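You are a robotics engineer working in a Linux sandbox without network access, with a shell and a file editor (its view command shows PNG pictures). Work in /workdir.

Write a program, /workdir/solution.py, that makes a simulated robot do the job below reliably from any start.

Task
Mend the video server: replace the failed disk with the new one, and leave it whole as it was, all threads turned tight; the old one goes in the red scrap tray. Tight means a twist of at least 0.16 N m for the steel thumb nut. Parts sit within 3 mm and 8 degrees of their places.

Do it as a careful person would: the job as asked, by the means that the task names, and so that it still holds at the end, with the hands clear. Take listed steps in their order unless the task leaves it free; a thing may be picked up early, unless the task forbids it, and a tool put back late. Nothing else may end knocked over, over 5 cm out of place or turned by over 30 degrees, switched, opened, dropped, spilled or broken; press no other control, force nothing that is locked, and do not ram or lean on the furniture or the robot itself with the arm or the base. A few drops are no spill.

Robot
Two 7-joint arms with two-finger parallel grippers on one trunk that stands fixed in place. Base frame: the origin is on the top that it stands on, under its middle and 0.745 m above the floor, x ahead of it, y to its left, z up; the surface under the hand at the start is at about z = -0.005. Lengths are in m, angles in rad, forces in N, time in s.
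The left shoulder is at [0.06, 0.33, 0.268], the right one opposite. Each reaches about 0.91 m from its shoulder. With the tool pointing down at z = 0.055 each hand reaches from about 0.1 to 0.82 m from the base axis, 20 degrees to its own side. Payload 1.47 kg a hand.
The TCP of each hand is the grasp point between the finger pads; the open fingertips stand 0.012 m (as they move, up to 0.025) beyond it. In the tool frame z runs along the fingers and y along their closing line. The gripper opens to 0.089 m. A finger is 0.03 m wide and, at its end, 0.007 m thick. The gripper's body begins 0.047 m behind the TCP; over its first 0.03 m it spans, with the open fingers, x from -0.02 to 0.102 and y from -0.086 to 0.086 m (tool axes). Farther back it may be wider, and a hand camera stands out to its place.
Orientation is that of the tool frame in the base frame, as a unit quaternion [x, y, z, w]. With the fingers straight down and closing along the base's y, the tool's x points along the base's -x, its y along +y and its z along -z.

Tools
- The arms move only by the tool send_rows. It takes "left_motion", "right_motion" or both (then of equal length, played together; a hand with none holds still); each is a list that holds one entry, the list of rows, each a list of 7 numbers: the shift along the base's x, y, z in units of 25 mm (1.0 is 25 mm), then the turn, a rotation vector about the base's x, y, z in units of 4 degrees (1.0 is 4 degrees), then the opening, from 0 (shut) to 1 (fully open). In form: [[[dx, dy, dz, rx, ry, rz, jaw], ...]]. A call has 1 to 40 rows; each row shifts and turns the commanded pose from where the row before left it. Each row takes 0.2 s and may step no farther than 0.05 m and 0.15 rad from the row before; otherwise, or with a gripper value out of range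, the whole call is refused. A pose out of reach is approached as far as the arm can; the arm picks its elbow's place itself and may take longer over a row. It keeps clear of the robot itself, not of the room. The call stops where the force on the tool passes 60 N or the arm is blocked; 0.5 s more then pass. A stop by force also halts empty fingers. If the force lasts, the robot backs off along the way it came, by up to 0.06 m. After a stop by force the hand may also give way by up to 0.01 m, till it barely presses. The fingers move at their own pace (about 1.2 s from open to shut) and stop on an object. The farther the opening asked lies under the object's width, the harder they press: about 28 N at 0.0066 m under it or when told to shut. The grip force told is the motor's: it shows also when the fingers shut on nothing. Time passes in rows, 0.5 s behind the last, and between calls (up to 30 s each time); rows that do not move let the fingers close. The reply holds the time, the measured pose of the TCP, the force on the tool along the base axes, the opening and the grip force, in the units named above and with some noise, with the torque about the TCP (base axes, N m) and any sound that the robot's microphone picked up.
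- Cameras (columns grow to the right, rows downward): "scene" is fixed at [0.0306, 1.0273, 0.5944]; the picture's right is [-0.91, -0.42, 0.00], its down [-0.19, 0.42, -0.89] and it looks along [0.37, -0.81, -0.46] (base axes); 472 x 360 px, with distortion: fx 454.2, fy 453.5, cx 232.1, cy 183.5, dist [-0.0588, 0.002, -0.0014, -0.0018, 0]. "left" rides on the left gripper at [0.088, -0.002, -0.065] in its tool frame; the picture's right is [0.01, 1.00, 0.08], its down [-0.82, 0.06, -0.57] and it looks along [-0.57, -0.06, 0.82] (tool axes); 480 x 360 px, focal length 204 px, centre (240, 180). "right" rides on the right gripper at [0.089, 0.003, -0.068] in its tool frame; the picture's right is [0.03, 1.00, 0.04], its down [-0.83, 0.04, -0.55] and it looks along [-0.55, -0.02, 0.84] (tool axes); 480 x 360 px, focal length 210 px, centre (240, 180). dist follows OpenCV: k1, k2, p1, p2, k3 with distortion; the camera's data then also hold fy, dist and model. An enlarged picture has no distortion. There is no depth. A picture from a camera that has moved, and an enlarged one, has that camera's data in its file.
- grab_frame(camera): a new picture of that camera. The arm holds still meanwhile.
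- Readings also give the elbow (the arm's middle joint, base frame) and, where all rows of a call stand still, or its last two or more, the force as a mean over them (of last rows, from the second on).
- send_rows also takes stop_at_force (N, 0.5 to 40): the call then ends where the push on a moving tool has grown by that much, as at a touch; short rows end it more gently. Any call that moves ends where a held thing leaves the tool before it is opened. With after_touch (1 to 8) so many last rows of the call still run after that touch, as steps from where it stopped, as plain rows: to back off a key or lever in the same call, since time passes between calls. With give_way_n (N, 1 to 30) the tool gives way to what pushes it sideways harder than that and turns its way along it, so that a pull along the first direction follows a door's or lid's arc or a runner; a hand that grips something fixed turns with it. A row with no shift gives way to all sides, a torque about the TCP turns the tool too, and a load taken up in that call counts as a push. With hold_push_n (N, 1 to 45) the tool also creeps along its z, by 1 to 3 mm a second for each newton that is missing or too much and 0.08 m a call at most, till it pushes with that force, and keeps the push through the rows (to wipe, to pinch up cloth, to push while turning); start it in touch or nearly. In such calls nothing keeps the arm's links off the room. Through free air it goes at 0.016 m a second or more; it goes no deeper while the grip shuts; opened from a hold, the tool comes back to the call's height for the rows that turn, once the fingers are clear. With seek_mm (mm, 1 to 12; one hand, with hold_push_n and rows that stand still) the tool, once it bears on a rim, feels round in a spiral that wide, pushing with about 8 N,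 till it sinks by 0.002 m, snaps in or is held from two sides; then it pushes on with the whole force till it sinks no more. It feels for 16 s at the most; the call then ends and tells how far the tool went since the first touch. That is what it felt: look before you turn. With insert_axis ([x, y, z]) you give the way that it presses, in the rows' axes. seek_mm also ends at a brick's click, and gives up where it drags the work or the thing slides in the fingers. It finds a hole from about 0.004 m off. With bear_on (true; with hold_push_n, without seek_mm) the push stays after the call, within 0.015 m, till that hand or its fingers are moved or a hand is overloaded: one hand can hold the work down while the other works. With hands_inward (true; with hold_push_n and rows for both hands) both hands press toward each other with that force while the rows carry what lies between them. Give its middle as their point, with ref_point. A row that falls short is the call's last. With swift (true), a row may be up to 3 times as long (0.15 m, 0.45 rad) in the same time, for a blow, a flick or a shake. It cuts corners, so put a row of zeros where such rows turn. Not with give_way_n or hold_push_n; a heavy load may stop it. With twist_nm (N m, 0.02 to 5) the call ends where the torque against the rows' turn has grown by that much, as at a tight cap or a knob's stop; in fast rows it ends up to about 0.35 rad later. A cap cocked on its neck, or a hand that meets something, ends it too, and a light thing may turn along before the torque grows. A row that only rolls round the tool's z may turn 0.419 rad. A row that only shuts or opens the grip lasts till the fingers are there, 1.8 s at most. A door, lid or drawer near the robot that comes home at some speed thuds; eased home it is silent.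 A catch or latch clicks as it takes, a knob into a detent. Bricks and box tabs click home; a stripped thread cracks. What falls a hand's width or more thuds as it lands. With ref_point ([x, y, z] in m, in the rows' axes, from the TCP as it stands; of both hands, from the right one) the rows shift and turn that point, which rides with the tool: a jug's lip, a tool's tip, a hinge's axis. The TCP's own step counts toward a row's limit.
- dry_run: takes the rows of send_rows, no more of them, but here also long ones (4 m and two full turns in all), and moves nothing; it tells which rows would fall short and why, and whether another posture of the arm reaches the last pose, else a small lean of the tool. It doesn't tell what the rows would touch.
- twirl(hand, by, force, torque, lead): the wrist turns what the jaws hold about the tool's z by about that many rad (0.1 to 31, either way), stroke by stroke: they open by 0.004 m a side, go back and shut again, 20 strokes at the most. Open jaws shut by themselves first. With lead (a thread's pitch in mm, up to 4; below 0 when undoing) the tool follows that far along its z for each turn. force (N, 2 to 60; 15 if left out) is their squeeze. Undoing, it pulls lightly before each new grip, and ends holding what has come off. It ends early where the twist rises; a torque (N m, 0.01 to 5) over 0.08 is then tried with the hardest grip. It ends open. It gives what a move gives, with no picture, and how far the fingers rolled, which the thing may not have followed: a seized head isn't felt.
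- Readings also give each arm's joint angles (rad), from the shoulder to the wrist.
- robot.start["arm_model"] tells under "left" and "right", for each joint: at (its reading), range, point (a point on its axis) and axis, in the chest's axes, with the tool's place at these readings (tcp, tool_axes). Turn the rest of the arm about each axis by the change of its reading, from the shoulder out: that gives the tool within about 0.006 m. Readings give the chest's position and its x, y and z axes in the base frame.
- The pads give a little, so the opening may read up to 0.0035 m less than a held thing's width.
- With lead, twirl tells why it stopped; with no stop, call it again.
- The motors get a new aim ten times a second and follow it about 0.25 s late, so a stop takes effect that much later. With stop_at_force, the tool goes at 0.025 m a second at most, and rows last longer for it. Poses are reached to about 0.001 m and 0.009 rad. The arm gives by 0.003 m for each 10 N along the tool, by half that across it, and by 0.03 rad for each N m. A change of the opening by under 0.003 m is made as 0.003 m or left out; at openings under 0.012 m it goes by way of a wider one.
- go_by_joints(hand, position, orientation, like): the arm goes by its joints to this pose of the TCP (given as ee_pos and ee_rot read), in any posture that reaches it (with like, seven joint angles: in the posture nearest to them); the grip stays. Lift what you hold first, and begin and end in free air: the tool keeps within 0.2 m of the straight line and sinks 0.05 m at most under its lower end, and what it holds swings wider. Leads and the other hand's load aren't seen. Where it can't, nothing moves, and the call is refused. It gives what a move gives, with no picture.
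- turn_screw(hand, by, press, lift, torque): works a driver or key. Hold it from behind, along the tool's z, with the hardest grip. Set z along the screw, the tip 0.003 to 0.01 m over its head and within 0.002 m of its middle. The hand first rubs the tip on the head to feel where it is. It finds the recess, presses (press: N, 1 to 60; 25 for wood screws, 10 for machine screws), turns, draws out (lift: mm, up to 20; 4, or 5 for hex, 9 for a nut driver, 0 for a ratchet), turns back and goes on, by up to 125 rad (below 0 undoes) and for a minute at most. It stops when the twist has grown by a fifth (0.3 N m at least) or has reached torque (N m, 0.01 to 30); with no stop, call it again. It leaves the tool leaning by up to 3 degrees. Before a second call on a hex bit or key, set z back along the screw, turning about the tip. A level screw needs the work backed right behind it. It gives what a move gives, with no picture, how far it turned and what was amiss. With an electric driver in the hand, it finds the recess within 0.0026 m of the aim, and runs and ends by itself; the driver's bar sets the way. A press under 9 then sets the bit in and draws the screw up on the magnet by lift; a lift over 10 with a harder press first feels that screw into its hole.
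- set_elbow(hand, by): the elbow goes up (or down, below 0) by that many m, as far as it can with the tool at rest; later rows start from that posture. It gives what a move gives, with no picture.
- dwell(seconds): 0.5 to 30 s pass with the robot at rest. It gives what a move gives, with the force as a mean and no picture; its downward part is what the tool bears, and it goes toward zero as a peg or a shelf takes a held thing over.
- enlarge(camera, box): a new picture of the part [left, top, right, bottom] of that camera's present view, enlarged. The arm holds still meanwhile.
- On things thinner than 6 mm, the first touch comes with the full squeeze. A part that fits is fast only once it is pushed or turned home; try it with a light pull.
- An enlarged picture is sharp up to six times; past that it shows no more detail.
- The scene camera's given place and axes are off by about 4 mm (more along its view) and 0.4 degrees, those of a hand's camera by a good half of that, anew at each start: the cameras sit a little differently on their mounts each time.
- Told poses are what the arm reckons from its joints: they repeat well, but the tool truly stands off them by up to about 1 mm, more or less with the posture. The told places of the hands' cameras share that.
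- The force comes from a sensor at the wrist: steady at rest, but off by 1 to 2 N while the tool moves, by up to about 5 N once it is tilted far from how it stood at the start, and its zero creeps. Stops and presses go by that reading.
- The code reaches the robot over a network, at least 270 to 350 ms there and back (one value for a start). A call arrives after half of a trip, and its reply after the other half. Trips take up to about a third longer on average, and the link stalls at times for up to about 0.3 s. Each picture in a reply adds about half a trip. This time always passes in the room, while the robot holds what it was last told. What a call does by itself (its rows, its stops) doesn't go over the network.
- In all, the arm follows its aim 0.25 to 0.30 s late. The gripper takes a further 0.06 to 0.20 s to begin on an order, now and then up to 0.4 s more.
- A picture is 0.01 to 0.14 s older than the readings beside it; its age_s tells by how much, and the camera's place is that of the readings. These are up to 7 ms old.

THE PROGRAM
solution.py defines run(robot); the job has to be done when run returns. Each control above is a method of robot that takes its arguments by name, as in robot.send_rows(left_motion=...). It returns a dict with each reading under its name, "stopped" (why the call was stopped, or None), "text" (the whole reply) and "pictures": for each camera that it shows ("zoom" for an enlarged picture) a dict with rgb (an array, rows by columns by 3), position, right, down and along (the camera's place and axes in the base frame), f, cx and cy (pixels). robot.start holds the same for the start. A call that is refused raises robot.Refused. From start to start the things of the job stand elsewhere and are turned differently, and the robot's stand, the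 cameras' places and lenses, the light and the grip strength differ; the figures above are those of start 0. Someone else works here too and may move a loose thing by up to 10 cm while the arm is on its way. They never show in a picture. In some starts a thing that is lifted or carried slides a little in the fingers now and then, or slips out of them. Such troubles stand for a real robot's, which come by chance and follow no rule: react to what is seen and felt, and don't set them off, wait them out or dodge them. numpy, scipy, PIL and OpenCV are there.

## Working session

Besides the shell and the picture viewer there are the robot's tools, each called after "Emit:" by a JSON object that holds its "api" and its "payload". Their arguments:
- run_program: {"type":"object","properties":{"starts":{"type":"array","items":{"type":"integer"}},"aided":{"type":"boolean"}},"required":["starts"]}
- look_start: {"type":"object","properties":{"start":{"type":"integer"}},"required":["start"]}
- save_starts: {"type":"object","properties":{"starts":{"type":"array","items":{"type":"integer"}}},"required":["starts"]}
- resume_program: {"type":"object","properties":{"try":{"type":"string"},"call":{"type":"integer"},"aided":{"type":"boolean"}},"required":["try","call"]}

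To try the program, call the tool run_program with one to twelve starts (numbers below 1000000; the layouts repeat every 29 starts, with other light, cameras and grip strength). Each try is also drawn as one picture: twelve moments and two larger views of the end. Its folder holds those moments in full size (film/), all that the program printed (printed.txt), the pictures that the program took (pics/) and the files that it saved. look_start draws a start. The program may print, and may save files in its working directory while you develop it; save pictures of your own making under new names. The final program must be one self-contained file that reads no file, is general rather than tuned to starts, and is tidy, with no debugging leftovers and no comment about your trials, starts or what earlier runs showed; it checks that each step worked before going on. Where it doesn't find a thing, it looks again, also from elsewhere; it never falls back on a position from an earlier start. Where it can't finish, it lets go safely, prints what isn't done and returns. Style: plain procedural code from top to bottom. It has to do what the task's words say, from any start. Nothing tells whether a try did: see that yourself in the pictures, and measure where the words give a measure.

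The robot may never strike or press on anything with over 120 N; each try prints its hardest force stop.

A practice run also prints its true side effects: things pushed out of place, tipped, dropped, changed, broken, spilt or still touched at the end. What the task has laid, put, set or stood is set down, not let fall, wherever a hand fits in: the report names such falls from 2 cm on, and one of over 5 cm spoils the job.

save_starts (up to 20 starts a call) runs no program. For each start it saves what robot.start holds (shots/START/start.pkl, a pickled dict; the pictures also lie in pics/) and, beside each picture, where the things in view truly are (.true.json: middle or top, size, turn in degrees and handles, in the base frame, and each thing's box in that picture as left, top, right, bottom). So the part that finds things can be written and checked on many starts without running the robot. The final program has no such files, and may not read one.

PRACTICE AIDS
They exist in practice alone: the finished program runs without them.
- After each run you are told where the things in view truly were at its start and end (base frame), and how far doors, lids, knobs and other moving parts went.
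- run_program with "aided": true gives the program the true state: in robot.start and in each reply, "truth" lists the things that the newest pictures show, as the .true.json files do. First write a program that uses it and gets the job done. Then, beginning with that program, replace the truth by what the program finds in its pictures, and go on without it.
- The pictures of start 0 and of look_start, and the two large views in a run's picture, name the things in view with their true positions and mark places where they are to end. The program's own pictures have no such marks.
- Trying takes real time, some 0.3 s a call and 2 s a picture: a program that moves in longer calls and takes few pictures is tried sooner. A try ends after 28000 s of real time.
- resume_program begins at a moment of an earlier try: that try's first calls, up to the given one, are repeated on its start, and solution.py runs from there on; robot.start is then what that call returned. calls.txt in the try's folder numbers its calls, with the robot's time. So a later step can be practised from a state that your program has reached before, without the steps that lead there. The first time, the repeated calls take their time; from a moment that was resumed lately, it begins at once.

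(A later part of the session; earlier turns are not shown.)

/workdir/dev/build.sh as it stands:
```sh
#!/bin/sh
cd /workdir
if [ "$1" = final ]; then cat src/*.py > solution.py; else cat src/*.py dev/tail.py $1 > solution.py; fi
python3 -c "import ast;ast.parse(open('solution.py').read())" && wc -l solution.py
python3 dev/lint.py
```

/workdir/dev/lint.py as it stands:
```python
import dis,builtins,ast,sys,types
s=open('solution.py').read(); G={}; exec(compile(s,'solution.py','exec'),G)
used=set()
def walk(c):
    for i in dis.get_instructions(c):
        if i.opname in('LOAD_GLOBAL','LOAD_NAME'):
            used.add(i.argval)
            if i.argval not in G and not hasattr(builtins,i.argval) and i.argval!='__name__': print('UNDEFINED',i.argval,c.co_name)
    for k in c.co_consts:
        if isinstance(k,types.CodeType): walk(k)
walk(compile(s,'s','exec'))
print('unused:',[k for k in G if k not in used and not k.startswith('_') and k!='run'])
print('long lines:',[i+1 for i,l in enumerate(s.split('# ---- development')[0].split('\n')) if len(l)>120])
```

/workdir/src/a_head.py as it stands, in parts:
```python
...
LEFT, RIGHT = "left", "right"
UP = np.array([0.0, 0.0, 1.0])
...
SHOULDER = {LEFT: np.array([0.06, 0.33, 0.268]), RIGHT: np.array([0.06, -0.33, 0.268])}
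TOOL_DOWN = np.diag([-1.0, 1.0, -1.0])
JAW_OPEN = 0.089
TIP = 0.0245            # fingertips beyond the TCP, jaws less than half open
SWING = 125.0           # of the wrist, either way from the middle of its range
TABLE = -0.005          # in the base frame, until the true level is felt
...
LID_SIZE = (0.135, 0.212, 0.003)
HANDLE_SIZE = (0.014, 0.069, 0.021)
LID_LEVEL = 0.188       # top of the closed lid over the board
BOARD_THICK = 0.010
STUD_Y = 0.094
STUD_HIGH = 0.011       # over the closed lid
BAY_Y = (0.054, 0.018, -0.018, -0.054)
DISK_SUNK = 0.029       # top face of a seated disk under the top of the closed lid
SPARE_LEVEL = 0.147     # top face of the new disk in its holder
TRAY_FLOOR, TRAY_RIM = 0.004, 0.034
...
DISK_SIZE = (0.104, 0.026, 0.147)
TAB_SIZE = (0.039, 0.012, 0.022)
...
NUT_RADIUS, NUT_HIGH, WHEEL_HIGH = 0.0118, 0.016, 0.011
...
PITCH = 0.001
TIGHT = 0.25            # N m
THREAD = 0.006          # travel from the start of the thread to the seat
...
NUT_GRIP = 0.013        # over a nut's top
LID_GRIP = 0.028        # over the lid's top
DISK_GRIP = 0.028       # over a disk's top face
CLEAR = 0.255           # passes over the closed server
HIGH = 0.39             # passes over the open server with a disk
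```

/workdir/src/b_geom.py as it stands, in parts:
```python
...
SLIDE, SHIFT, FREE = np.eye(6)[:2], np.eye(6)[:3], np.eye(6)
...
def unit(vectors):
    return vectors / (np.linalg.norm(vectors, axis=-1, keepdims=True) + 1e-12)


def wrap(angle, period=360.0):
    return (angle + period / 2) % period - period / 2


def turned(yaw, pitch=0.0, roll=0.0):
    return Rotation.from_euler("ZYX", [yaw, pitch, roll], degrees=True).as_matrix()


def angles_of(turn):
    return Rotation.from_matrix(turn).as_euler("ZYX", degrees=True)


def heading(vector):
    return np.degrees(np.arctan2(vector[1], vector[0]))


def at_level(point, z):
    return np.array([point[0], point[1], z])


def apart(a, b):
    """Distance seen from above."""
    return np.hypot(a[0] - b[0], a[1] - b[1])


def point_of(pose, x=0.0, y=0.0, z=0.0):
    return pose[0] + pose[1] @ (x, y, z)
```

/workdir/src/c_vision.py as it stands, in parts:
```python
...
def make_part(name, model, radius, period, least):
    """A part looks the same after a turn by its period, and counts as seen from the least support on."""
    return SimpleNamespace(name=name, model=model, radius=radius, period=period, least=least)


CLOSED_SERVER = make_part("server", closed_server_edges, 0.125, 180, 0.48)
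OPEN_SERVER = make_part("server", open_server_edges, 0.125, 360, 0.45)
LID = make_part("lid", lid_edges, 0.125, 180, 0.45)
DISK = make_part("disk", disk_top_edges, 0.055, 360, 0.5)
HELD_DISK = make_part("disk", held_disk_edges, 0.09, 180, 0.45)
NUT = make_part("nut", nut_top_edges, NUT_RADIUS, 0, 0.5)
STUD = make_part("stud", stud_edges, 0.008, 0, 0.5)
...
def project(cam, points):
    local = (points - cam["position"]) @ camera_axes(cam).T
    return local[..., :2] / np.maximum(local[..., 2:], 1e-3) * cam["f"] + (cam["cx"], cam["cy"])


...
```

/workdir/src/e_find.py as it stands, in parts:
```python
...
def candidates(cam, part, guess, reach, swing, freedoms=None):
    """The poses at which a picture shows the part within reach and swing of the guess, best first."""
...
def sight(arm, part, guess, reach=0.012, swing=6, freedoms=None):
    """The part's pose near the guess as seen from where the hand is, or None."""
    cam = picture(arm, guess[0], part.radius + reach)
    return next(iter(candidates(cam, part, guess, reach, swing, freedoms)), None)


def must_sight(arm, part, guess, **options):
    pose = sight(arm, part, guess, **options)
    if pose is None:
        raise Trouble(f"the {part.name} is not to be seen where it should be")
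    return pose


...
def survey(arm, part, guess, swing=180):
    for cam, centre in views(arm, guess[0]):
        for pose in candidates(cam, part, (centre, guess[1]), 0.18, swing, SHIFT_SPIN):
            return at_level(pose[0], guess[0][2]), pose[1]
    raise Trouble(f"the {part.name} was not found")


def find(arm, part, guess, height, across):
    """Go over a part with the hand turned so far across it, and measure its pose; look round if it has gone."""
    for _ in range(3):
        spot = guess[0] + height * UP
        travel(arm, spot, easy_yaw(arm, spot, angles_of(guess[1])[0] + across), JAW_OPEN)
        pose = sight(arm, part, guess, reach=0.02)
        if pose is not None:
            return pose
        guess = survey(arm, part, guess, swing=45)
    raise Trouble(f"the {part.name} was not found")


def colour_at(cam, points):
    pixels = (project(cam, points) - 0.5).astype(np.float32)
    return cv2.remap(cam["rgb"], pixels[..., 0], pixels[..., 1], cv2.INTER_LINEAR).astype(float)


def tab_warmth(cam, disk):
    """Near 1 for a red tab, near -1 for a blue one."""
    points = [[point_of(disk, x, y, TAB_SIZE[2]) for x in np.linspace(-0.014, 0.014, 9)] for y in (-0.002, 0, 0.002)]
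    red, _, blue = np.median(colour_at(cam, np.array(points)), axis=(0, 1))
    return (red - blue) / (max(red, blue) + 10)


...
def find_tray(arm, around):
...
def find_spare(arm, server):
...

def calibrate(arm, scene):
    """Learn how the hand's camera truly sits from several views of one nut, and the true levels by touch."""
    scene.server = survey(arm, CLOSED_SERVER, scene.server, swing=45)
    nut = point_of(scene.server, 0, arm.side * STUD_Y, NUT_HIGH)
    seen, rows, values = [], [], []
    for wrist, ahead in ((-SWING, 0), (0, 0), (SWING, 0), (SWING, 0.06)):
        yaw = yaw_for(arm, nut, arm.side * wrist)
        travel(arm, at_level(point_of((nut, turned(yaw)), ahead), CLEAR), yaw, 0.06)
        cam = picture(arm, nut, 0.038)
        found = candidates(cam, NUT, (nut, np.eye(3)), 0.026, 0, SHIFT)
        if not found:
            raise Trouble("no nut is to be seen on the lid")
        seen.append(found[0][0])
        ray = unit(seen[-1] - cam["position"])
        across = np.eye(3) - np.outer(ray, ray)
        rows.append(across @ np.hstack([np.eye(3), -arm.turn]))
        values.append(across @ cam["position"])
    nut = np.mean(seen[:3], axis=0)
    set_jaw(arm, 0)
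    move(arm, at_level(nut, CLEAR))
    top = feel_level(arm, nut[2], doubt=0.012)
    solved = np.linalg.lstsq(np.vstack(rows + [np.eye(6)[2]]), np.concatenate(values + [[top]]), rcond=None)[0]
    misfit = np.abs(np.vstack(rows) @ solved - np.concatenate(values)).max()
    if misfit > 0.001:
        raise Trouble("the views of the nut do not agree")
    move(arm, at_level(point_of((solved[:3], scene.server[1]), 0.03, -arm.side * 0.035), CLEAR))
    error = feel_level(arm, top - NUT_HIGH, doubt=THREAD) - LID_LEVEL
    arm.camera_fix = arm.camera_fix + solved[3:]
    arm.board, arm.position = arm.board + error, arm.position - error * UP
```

```bash
cd /workdir && cat > src/d_arm.py <<'E'


# ---------------------------------------------------------------- arms
# An arm's turn is that of its hand: x away from the camera, y the closing line, z toward the wrist.
# Its aim (commanded) and its place (measured) are (x, y, z, yaw, pitch, roll).

class Trouble(Exception):
    """A step did not work."""


def make_arm(robot, name):
    arm = SimpleNamespace(robot=robot, name=name, side=1 if name == LEFT else -1, jaw=JAW_OPEN, holds=None,
                          board=TABLE + BOARD_THICK, camera_fix=np.zeros(3))
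    read(arm, robot.start)
    arm.aim = arm.place.copy()
    cam = robot.start["pictures"][name]
    arm.mount = dict(cam, position=(cam["position"] - arm.board * UP - arm.position) @ arm.turn,
                     **{axis: cam[axis] @ arm.turn for axis in ("right", "down", "along")})
    return arm


def read(arm, reply):
    arm.position = reply[arm.name + "_ee_pos"] - arm.board * UP
    arm.turn = Rotation.from_quat(reply[arm.name + "_ee_rot"]).as_matrix() @ TOOL_DOWN
    arm.place = np.r_[arm.position, angles_of(arm.turn)]
    yaw = yaw_for(arm, arm.position, arm.side * np.degrees(reply[arm.name + "_joint angles"][6]))
    arm.place[3] = yaw + wrap(arm.place[3] - yaw)
    arm.force = np.array(reply[arm.name + "_wrist_force"])
    arm.twist = reply[arm.name + "_ft_torque"][2]
    arm.width = reply[arm.name + "_grip_width"]
    arm.stopped, arm.text = reply["stopped"], reply["text"]


def yaw_for(arm, spot, wrist):
    """The hand's yaw at a spot with the wrist so far from the middle of its range."""
    return heading(spot - SHOULDER[arm.name]) + 180 + wrist


def wrist_angle(arm, spot, yaw):
    return wrap(yaw - yaw_for(arm, spot, 0))


def easy_yaw(arm, spot, yaw):
    return yaw_for(arm, spot, np.clip(wrist_angle(arm, spot, yaw), -SWING, SWING))


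def step(jaw, shift=(0, 0, 0), yaw=0):
    return [*shift, yaw, 0, 0, jaw]


def play(arm, steps, **options):
    """Run steps of 0.2 s, each a change of the aim and an opening of the jaws."""
    steps = np.array(steps, float)
    aims = np.cumsum(np.vstack([arm.aim, steps[:, :6]]), axis=0)
    turns = Rotation.from_euler("ZYX", aims[:, 3:], degrees=True)
    spins = (turns[1:] * turns[:-1].inv()).as_rotvec(degrees=True)
    rows = np.c_[steps[:, :3] / 0.025, spins / 4, steps[:, 6] / JAW_OPEN]
    for part in np.array_split(rows, np.ceil(len(rows) / 40)):
        read(arm, arm.robot.send_rows(**{arm.name + "_motion": [part.tolist()]}, **options))
        if arm.stopped:
            break
    cut_short = steps[:, :6].any(axis=0) & bool(arm.stopped)
    arm.aim, arm.jaw = np.where(cut_short, arm.place, aims[-1]), steps[-1, 6]
    if arm.holds and arm.width < 0.005:
        lost, arm.holds = arm.holds, None
        raise Trouble(f"the {lost} slipped out of the fingers")


def move(arm, position, angles=None, jaw=None, speed=0.2):
    """Go straight to a pose through free air, turning the way that the wrist's range allows."""
    goal = np.r_[position, arm.aim[3:] if angles is None else angles]
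    if angles is not None:
        goal[3] = yaw_for(arm, position, wrist_angle(arm, position, goal[3]))
    for _ in range(3):
        change = goal - arm.aim
        count = int(max(np.linalg.norm(change[:3]) / (0.2 * speed), np.abs(change[3:]).sum() / 8)) + 1
        play(arm, [[*change / count, arm.jaw if jaw is None else jaw]] * count)
        error = arm.place - arm.aim
        astray = np.abs(error) > (0.0015, 0.0015, 0.0015, 1, 1, 1)
        arm.aim += np.where(astray, error, 0.2 * error * (1, 1, 1, 1, 0, 0))
        if arm.stopped:
            break
        if not astray.any():
            return
    raise Trouble(f"the {arm.name} hand did not get where it was sent")


def set_jaw(arm, jaw):
    play(arm, [step(jaw)])


def rise(arm, level, speed=0.15):
    if level > arm.aim[2] + 0.002:
        move(arm, at_level(arm.aim, level), speed=speed)


def travel(arm, position, yaw, jaw=None, speed=0.2):
    """Go to a spot, over the top of the server if it is not close by."""
    if apart(position, arm.position) > 0.03 or abs(wrap(yaw - arm.aim[3])) > 20:
        rise(arm, CLEAR)
        if position[2] < CLEAR - 0.005:
            move(arm, at_level(position, CLEAR), (yaw, 0, 0), jaw, speed)
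    move(arm, position, (yaw, 0, 0), jaw, speed)
    if jaw and abs(arm.width - jaw) > 0.003:
        set_jaw(arm, jaw)


def park(arm):
    spot = np.array([0.32, 0.07 + arm.side * 0.41, 0.33])
    travel(arm, spot, easy_yaw(arm, spot, -90 * arm.side))


def lower(arm, level, beyond=0.0, force=5.0):
    """Go down to a level, and slowly at most so far beyond it. Tells whether the hand met something."""
    way = max(arm.aim[2] - level + beyond, 0.001)
    slow = min(way, beyond + 0.004)
    steps = []
    for length, most in ((way - slow, 0.02), (slow, 0.0015)):
        count = int(np.ceil(length / most))
        steps += [step(arm.jaw, -length / count * UP) for _ in range(count)]
    play(arm, steps, stop_at_force=force)
    return bool(arm.stopped)


def land(arm, level, doubt, force=4.0):
    """Go down until the hand or its load bears lightly. Tells whether the TCP is then within doubt of the level."""
    if not lower(arm, level + doubt, 2 * doubt + 0.0005 * force + 0.003, force):
        return False
    play(arm, [step(arm.jaw, -0.0015 * UP)])
    return abs(arm.position[2] - level) < doubt


def feel_level(arm, level, doubt):
    """Touch what lies under the fingers at about this level. Gives its true level."""
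    start = arm.aim[2]
    if arm.width > 0.002:
        set_jaw(arm, 0)
    if not land(arm, level + TIP, doubt, force=3.0):
        raise Trouble("the fingers did not feel a surface where it should be")
    felt = arm.position[2] - TIP
    rise(arm, start)
    return felt


def grasp(arm, name, spot, yaw, width, opening):
    travel(arm, spot + 0.026 * UP, yaw, opening)
    if lower(arm, spot[2]):
        raise Trouble(f"the fingers met something on the way to the {name}")
    arm.tare, arm.taken_at = arm.force, arm.aim.copy()
    set_jaw(arm, 0)
    if abs(arm.width - width) > 0.002:
        set_jaw(arm, opening)
        raise Trouble(f"the fingers did not close on the {name}")
    arm.holds = name


def let_go(arm):
    arm.holds = None
    set_jaw(arm, min(arm.width + 0.01, JAW_OPEN))


def set_down(arm, level):
    if not land(arm, level, 0.012):
        raise Trouble(f"the {arm.holds} did not come to stand where it should")
    let_go(arm)


def lifts_free(arm, height, force):
    count = round(height / 0.0015)
    play(arm, [step(0, height / count * UP)] * count, stop_at_force=force)
    return not arm.stopped


def sideways_ease(arm):
    """The shift that takes most of the sideways push off the hand."""
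    return 0.0002 * at_level(arm.force - arm.tare, 0)


def strain(arm, way, limit, sound):
    """Pull (way 1) or push (way -1) straight, harder and harder. Tells whether the sound came before the limit."""
    start = arm.position[2]
    for _ in range(16):
        play(arm, [step(0, sideways_ease(arm) + way * 0.003 * UP)])
        heard = sound in arm.text
        if heard or abs(arm.force[2] - arm.tare[2]) > limit or abs(arm.position[2] - start) > 0.012:
            break
    if way < 0 or not heard:
        play(arm, [step(0, (arm.position - arm.aim[:3]) / 3)] * 3)
    return heard


def bring(arm, held, goal):
    """Move the hand so that the thing now at the pose held comes to the pose goal."""
    swing = goal[1] @ held[1].T
    move(arm, goal[0] + swing @ (arm.position - held[0]), angles_of(swing @ arm.turn), speed=0.05)


def picture(arm, centre=None, radius=np.inf):
    """A picture from the hand's camera, enlarged to the ball about centre if that is given."""
    size = np.array(arm.mount["rgb"].shape[1::-1])
    local = np.zeros(3) if centre is None else (centre - arm.position) @ arm.turn - arm.camera_fix
    depth = max((local - arm.mount["position"]) @ arm.mount["along"], 1e-3)
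    share = max(2 * arm.mount["f"] * radius / depth / size[1], 1 / 6)
    if share < 0.9:
        half = share * size / 2
        middle = np.clip(project(arm.mount, local), half, size - half)
        box = [int(round(value)) for value in (*(middle - half), *(middle + half))]
        cam = arm.robot.enlarge(camera=arm.name, box=box)["pictures"]["zoom"]
    else:
        cam = arm.robot.grab_frame(camera=arm.name)["pictures"][arm.name]
    return dict(cam, position=cam["position"] + arm.turn @ arm.camera_fix - arm.board * UP)
E
python3 - <<'E'
s=open('src/e_find.py').read()
a=s.index('def find(arm'); b=s.index('def colour_at')
s=s[:a]+'''def find(arm, part, guess, yaw):
    """Measure the pose of a large part from close above; look round for it if it has gone."""
    for _ in range(3):
        look = easy_yaw(arm, guess[0], yaw)
        travel(arm, point_of((guess[0], turned(look)), -0.03, 0, 0.1), look, JAW_OPEN)
        pose = sight(arm, part, guess, reach=0.02)
        if pose is not None:
            return pose
        guess = survey(arm, part, guess, swing=45)
    raise Trouble(f"the {part.name} was not found")


'''+s[b:]
a=s.index('def calibrate')
s=s[:a]+'''def line_of_sight(arm, nut, yaw, ahead, reach):
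    """Look at a nut's top. Gives (across, value) such that across @ top = value for a top on the line of sight."""
    travel(arm, at_level(point_of((nut, turned(yaw)), ahead), CLEAR), yaw, 0.05)
    cam = picture(arm, nut, NUT_RADIUS + reach)
    found = candidates(cam, NUT, (nut, np.eye(3)), reach, 0, SHIFT)
    if not found:
        raise Trouble("no nut is to be seen on the stud")
    ray = unit(found[0][0] - cam["position"])
    across = np.eye(3) - np.outer(ray, ray)
    return across, across @ cam["position"]


def solve(equations, tolerance):
    rows, values = np.vstack([row for row, _ in equations]), np.hstack([value for _, value in equations])
    solved = np.linalg.lstsq(rows, values, rcond=None)[0]
    if np.abs(rows @ solved - values).max() > tolerance:
        raise Trouble("the views of the nut do not agree")
    return solved


def calibrate(arm, scene):
    """Learn how the hand's camera truly sits from several views of one nut, and the true levels by touch."""
    scene.server = survey(arm, CLOSED_SERVER, scene.server, swing=45)
    nut = point_of(scene.server, 0, arm.side * STUD_Y, NUT_HIGH)
    lines, equations = [], []
    for wrist, ahead in ((SWING, 0), (0, 0), (-SWING, 0.06), (-SWING, 0)):
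        across, value = line_of_sight(arm, nut, yaw_for(arm, nut, -arm.side * wrist), ahead, 0.024)
        lines.append((across, value))
        equations.append((np.hstack([across, -across @ arm.turn]), value))
    nut = solve(lines, 0.012)
    move(arm, at_level(nut, CLEAR))
    top = feel_level(arm, nut[2], 0.012)
    solved = solve(equations + [(np.eye(6)[2], top)], 0.001)
    move(arm, at_level(point_of((solved[:3], scene.server[1]), 0.03, -arm.side * 0.035), CLEAR))
    error = feel_level(arm, top - NUT_HIGH, THREAD) - LID_LEVEL
    arm.camera_fix += solved[3:]
    arm.board += error
    for levels in (arm.position, arm.place, arm.aim):
        levels[2] -= error
'''
open('src/e_find.py','w').write(s)
E
cat > src/f_task.py <<'E'


# ---------------------------------------------------------------- nuts

def grasp_nut_on_stud(arm, scene, side, wrist):
    """Gives the height of the nut's foot over the lid."""
    scene.server = find(arm, LID, scene.server, yaw_for(arm, scene.server[0], wrist))
    top = point_of(scene.server, 0, side * STUD_Y, NUT_HIGH + THREAD / 2)
    yaw = yaw_for(arm, top, wrist)
    top = solve([line_of_sight(arm, top, yaw, ahead, 0.012) for ahead in (0.06, 0)], 0.001)
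    grasp(arm, "nut", top + NUT_GRIP * UP, yaw, 2 * NUT_RADIUS, 0.036)
    return top[2] - NUT_HIGH - LID_LEVEL


def stroke(arm, way, **options):
    """Take a new grip on the nut and turn it through the wrist's range: way 1 undoes it, -1 does it up."""
    back = yaw_for(arm, arm.position, -way * SWING) - arm.aim[3]
    steps = []
    if abs(back) > 10:
        count = int(abs(back) / 23) + 1
        steps = [step(0.034), step(0.034, sideways_ease(arm))] + [step(0.034, yaw=back / count)] * count + [step(0)]
    part = way * 2 * SWING / 11
    play(arm, steps + [step(0, part * PITCH / 360 * UP, part)] * 11, **options)


def strokes_for(travel_along_stud):
    return travel_along_stud / PITCH * 360 / (2 * SWING)


def nut_rest(lid, side):
    """The top of a nut that is laid by on the lid."""
    return point_of(lid, side * 0.032, side * 0.06, NUT_HIGH)


def take_nut_off(arm, scene, side):
    needed = int(strokes_for(THREAD - grasp_nut_on_stud(arm, scene, side, -SWING)))
    for count in range(needed + 6):
        stroke(arm, 1)
        if count >= needed and lifts_free(arm, 0.012, 4.0):
            break
    else:
        raise Trouble("the nut does not come off")
    rest = nut_rest(scene.server, side) + NUT_GRIP * UP
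    move(arm, at_level(rest, arm.aim[2]), speed=0.08)
    set_down(arm, rest[2])


def set_nut_on(arm, scene, side):
    scene.server = find(arm, LID, scene.server, yaw_for(arm, scene.server[0], SWING))
    stud = point_of(scene.server, 0, side * STUD_Y, STUD_HIGH)
    yaw = yaw_for(arm, stud, SWING)
    rest = nut_rest(scene.server, side)
    travel(arm, at_level(rest, CLEAR), yaw, 0.05)
    nut = must_sight(arm, NUT, (rest, np.eye(3)), reach=0.02)[0]
    grasp(arm, "nut", nut + NUT_GRIP * UP, yaw, 2 * NUT_RADIUS, 0.036)
    in_hand = must_sight(arm, NUT, (nut, np.eye(3)), reach=0.006)[0] - arm.position
    travel(arm, at_level(stud, CLEAR), yaw, speed=0.08)
    stud = must_sight(arm, STUD, (stud, np.eye(3)), reach=0.006)[0]
    held = must_sight(arm, NUT, (arm.position + in_hand, np.eye(3)), reach=0.006)
    if apart(held[0], arm.position + in_hand) > 0.001:
        raise Trouble("the nut has slid in the fingers")
    bring(arm, held, (stud + (NUT_HIGH + 0.004) * UP, np.eye(3)))
    if not land(arm, LID_LEVEL + THREAD + NUT_HIGH - in_hand[2], 0.002, force=3.0):
        raise Trouble("the nut did not go onto its stud")
    let_go(arm)


def screw_nut_tight(arm, scene, side):
    gap = grasp_nut_on_stud(arm, scene, side, SWING)
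    for _ in range(int(strokes_for(min(gap, THREAD)) - 0.5)):
        stroke(arm, -1, twist_nm=TIGHT)
        if arm.stopped:
            break
    arm.holds = None
    for _ in range(4):
        read(arm, arm.robot.twirl(hand=arm.name, by=15.0, force=25.0, torque=TIGHT, lead=1000 * PITCH))
        arm.aim[:4], arm.jaw = arm.place[:4], arm.width
        if "rose to the torque" in arm.text:
            break
    else:
        raise Trouble("the nut does not get tight")
    set_jaw(arm, 0.04)
    rise(arm, CLEAR)
    if feel_level(arm, LID_LEVEL + NUT_HIGH, THREAD) > LID_LEVEL + NUT_HIGH + 0.001:
        raise Trouble("the nut is tight but does not sit on the lid")


# ---------------------------------------------------------------- lid

def grasp_lid(arm, lid):
    grasp(arm, "lid", point_of(lid, 0, -0.01, LID_GRIP), angles_of(lid[1])[0] + 90, HANDLE_SIZE[0], 0.036)
    if not lifts_free(arm, 0.015, 10.0):
        raise Trouble("the lid is stuck")


def take_lid_off(arm, scene):
    scene.server = find(arm, LID, scene.server, angles_of(scene.server[1])[0] + 90)
    grasp_lid(arm, scene.server)
    rest = np.array([max(scene.server[0][0], 0.335), scene.server[0][1] + 0.28, LID_SIZE[2]])
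    scene.lid = rest, scene.server[1]
    spot = point_of(scene.lid, 0, -0.01, LID_GRIP)
    travel(arm, at_level(spot, CLEAR), arm.aim[3], speed=0.12)
    set_down(arm, spot[2])


def put_lid_on(arm, scene):
    scene.server = find(arm, OPEN_SERVER, scene.server, angles_of(scene.server[1])[0] + 90)
    yaw = angles_of(scene.server[1])[0] + 90
    studs = []
    for side in (-1, 1):
        stud = point_of(scene.server, 0, side * STUD_Y, STUD_HIGH)
        travel(arm, at_level(stud, CLEAR), yaw, 0.06)
        studs.append(must_sight(arm, STUD, (stud, np.eye(3)), reach=0.008)[0])
    scene.server = at_level(np.mean(studs, axis=0), LID_LEVEL), turned(heading(studs[1] - studs[0]) - 90)
    scene.lid = find(arm, LID, scene.lid, angles_of(scene.lid[1])[0] + 180)
    grasp_lid(arm, scene.lid)
    travel(arm, at_level(point_of(scene.server, 0, -0.01), CLEAR), yaw, speed=0.12)
    held = must_sight(arm, LID, (at_level(scene.server[0], CLEAR - LID_GRIP), scene.server[1]), freedoms=FREE)
    bring(arm, held, (scene.server[0] + 0.02 * UP, scene.server[1]))
    if not land(arm, arm.aim[2] - 0.02, 0.004, force=7.0):
        raise Trouble("the lid did not go over the studs")
    let_go(arm)


# ---------------------------------------------------------------- disks

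def bay_pose(server, y):
    return point_of(server, 0, y, -DISK_SUNK), server[1]


def grip_way(arm, *poses):
    """Which of the two ways round, 0 or 180, leaves the wrist most room at all of these poses."""
    return min((0, 180), key=lambda way: max(abs(wrist_angle(arm, spot, angles_of(turn)[0] + way))
                                             for spot, turn in poses))


def feel_tab(arm, disk, yaw):
    travel(arm, at_level(disk[0], CLEAR - 0.025), yaw)
    return feel_level(arm, disk[0][2] + TAB_SIZE[2], 0.008)


def scrap_failed_disk(arm, scene):
    scene.tray = find_tray(arm, point_of(scene.server, y=-0.32))
    scene.server = find(arm, OPEN_SERVER, scene.server, angles_of(scene.server[1])[0])
    cam = picture(arm, bay_pose(scene.server, 0)[0], 0.07)
    warmth, scene.bay = max((tab_warmth(cam, bay_pose(scene.server, y)), y) for y in BAY_Y)
    if warmth < 0.15:
        raise Trouble("no disk is marked as failed")
    disk = bay_pose(scene.server, scene.bay)
    way = grip_way(arm, disk, scene.tray)
    yaw = angles_of(disk[1])[0] + way
    scene.tab_level = feel_tab(arm, disk, yaw)
    grasp(arm, "failed disk", disk[0] + DISK_GRIP * UP, yaw, TAB_SIZE[1], 0.021)
    if not strain(arm, 1, 50.0, "pop"):
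        raise Trouble("the failed disk is stuck")
    rise(arm, HIGH, speed=0.1)
    travel(arm, at_level(scene.tray[0], HIGH), angles_of(scene.tray[1])[0] + way, speed=0.15)
    set_down(arm, TRAY_FLOOR + DISK_SIZE[2] + DISK_GRIP)


def fit_new_disk(arm, scene):
    spare = find_spare(arm, scene.server)
    spot = at_level(spare[0], CLEAR)
    travel(arm, spot, easy_yaw(arm, spot, 270 + wrap(angles_of(spare[1])[0], 180)), JAW_OPEN)
    spare = must_sight(arm, DISK, (at_level(spare[0], SPARE_LEVEL), spare[1]), swing=180)
    bay = bay_pose(scene.server, scene.bay)
    way = grip_way(arm, spare, bay)
    grasp(arm, "new disk", spare[0] + DISK_GRIP * UP, angles_of(spare[1])[0] + way, TAB_SIZE[1], 0.03)
    rise(arm, HIGH, speed=0.1)
    travel(arm, at_level(bay[0], HIGH), angles_of(bay[1])[0] + way, speed=0.15)
    others = [y for y in BAY_Y if abs(y - scene.bay) > 0.05]
    rest = make_part("server", partial(open_server_edges, bays=others), 0.125, 360, 0.4)
    scene.server = must_sight(arm, rest, scene.server)
    bay = bay_pose(scene.server, scene.bay)
    held = must_sight(arm, HELD_DISK, (arm.position - DISK_GRIP * UP, bay[1]), reach=0.006, swing=0, freedoms=FREE)
    bring(arm, held, (bay[0] + (DISK_SIZE[2] + 0.03) * UP, bay[1]))
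    if not land(arm, arm.aim[2] - DISK_SIZE[2] - 0.03, 0.009, force=12.0):
        raise Trouble("the new disk did not go into its bay")
    strain(arm, -1, 48.0, "snap")
    let_go(arm)
    rise(arm, CLEAR - 0.025)
    if feel_tab(arm, bay, arm.aim[3]) > scene.tab_level + 0.0006:
        raise Trouble("the new disk is not home")


# ---------------------------------------------------------------- the job

def duck(arm):
    move(arm, at_level(arm.position, min(arm.position[2], 0.365)))


def run(robot):
    left, right = make_arm(robot, LEFT), make_arm(robot, RIGHT)
    scene = SimpleNamespace(server=(np.array([0.35, 0.08, LID_LEVEL]), np.eye(3)))
    steps = [
        ("making room", duck, left),
        ("making room", park, left),
        ("making room", duck, right),
        ("gauging the right hand", calibrate, right, scene),
        ("parking the right hand", park, right),
        ("gauging the left hand", calibrate, left, scene),
        ("taking off the left nut", take_nut_off, left, scene, 1),
        ("taking off the right nut", take_nut_off, left, scene, -1),
        ("taking off the lid", take_lid_off, left, scene),
        ("parking the left hand", park, left),
        ("scrapping the failed disk", scrap_failed_disk, right, scene),
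        ("fitting the new disk", fit_new_disk, right, scene),
        ("parking the right hand", park, right),
        ("putting on the lid", put_lid_on, left, scene),
        ("setting on the right nut", set_nut_on, left, scene, -1),
        ("tightening the right nut", screw_nut_tight, left, scene, -1),
        ("setting on the left nut", set_nut_on, left, scene, 1),
        ("tightening the left nut", screw_nut_tight, left, scene, 1),
        ("clearing the hands", park, left),
    ]
    for index, (name, action, *things) in enumerate(steps):
        try:
            action(*things)
        except Trouble as trouble:
            print(f"{name}: {trouble}")
            robot.dwell(seconds=2.0)
            picture(things[0])
            robot.grab_frame(camera="scene")
            return
    print("done")
E
sh dev/build.sh
```

```text
929 solution.py
unused: ['WHEEL_HIGH', 'COLLAR_RADIUS', 'on_level']
long lines: []
```

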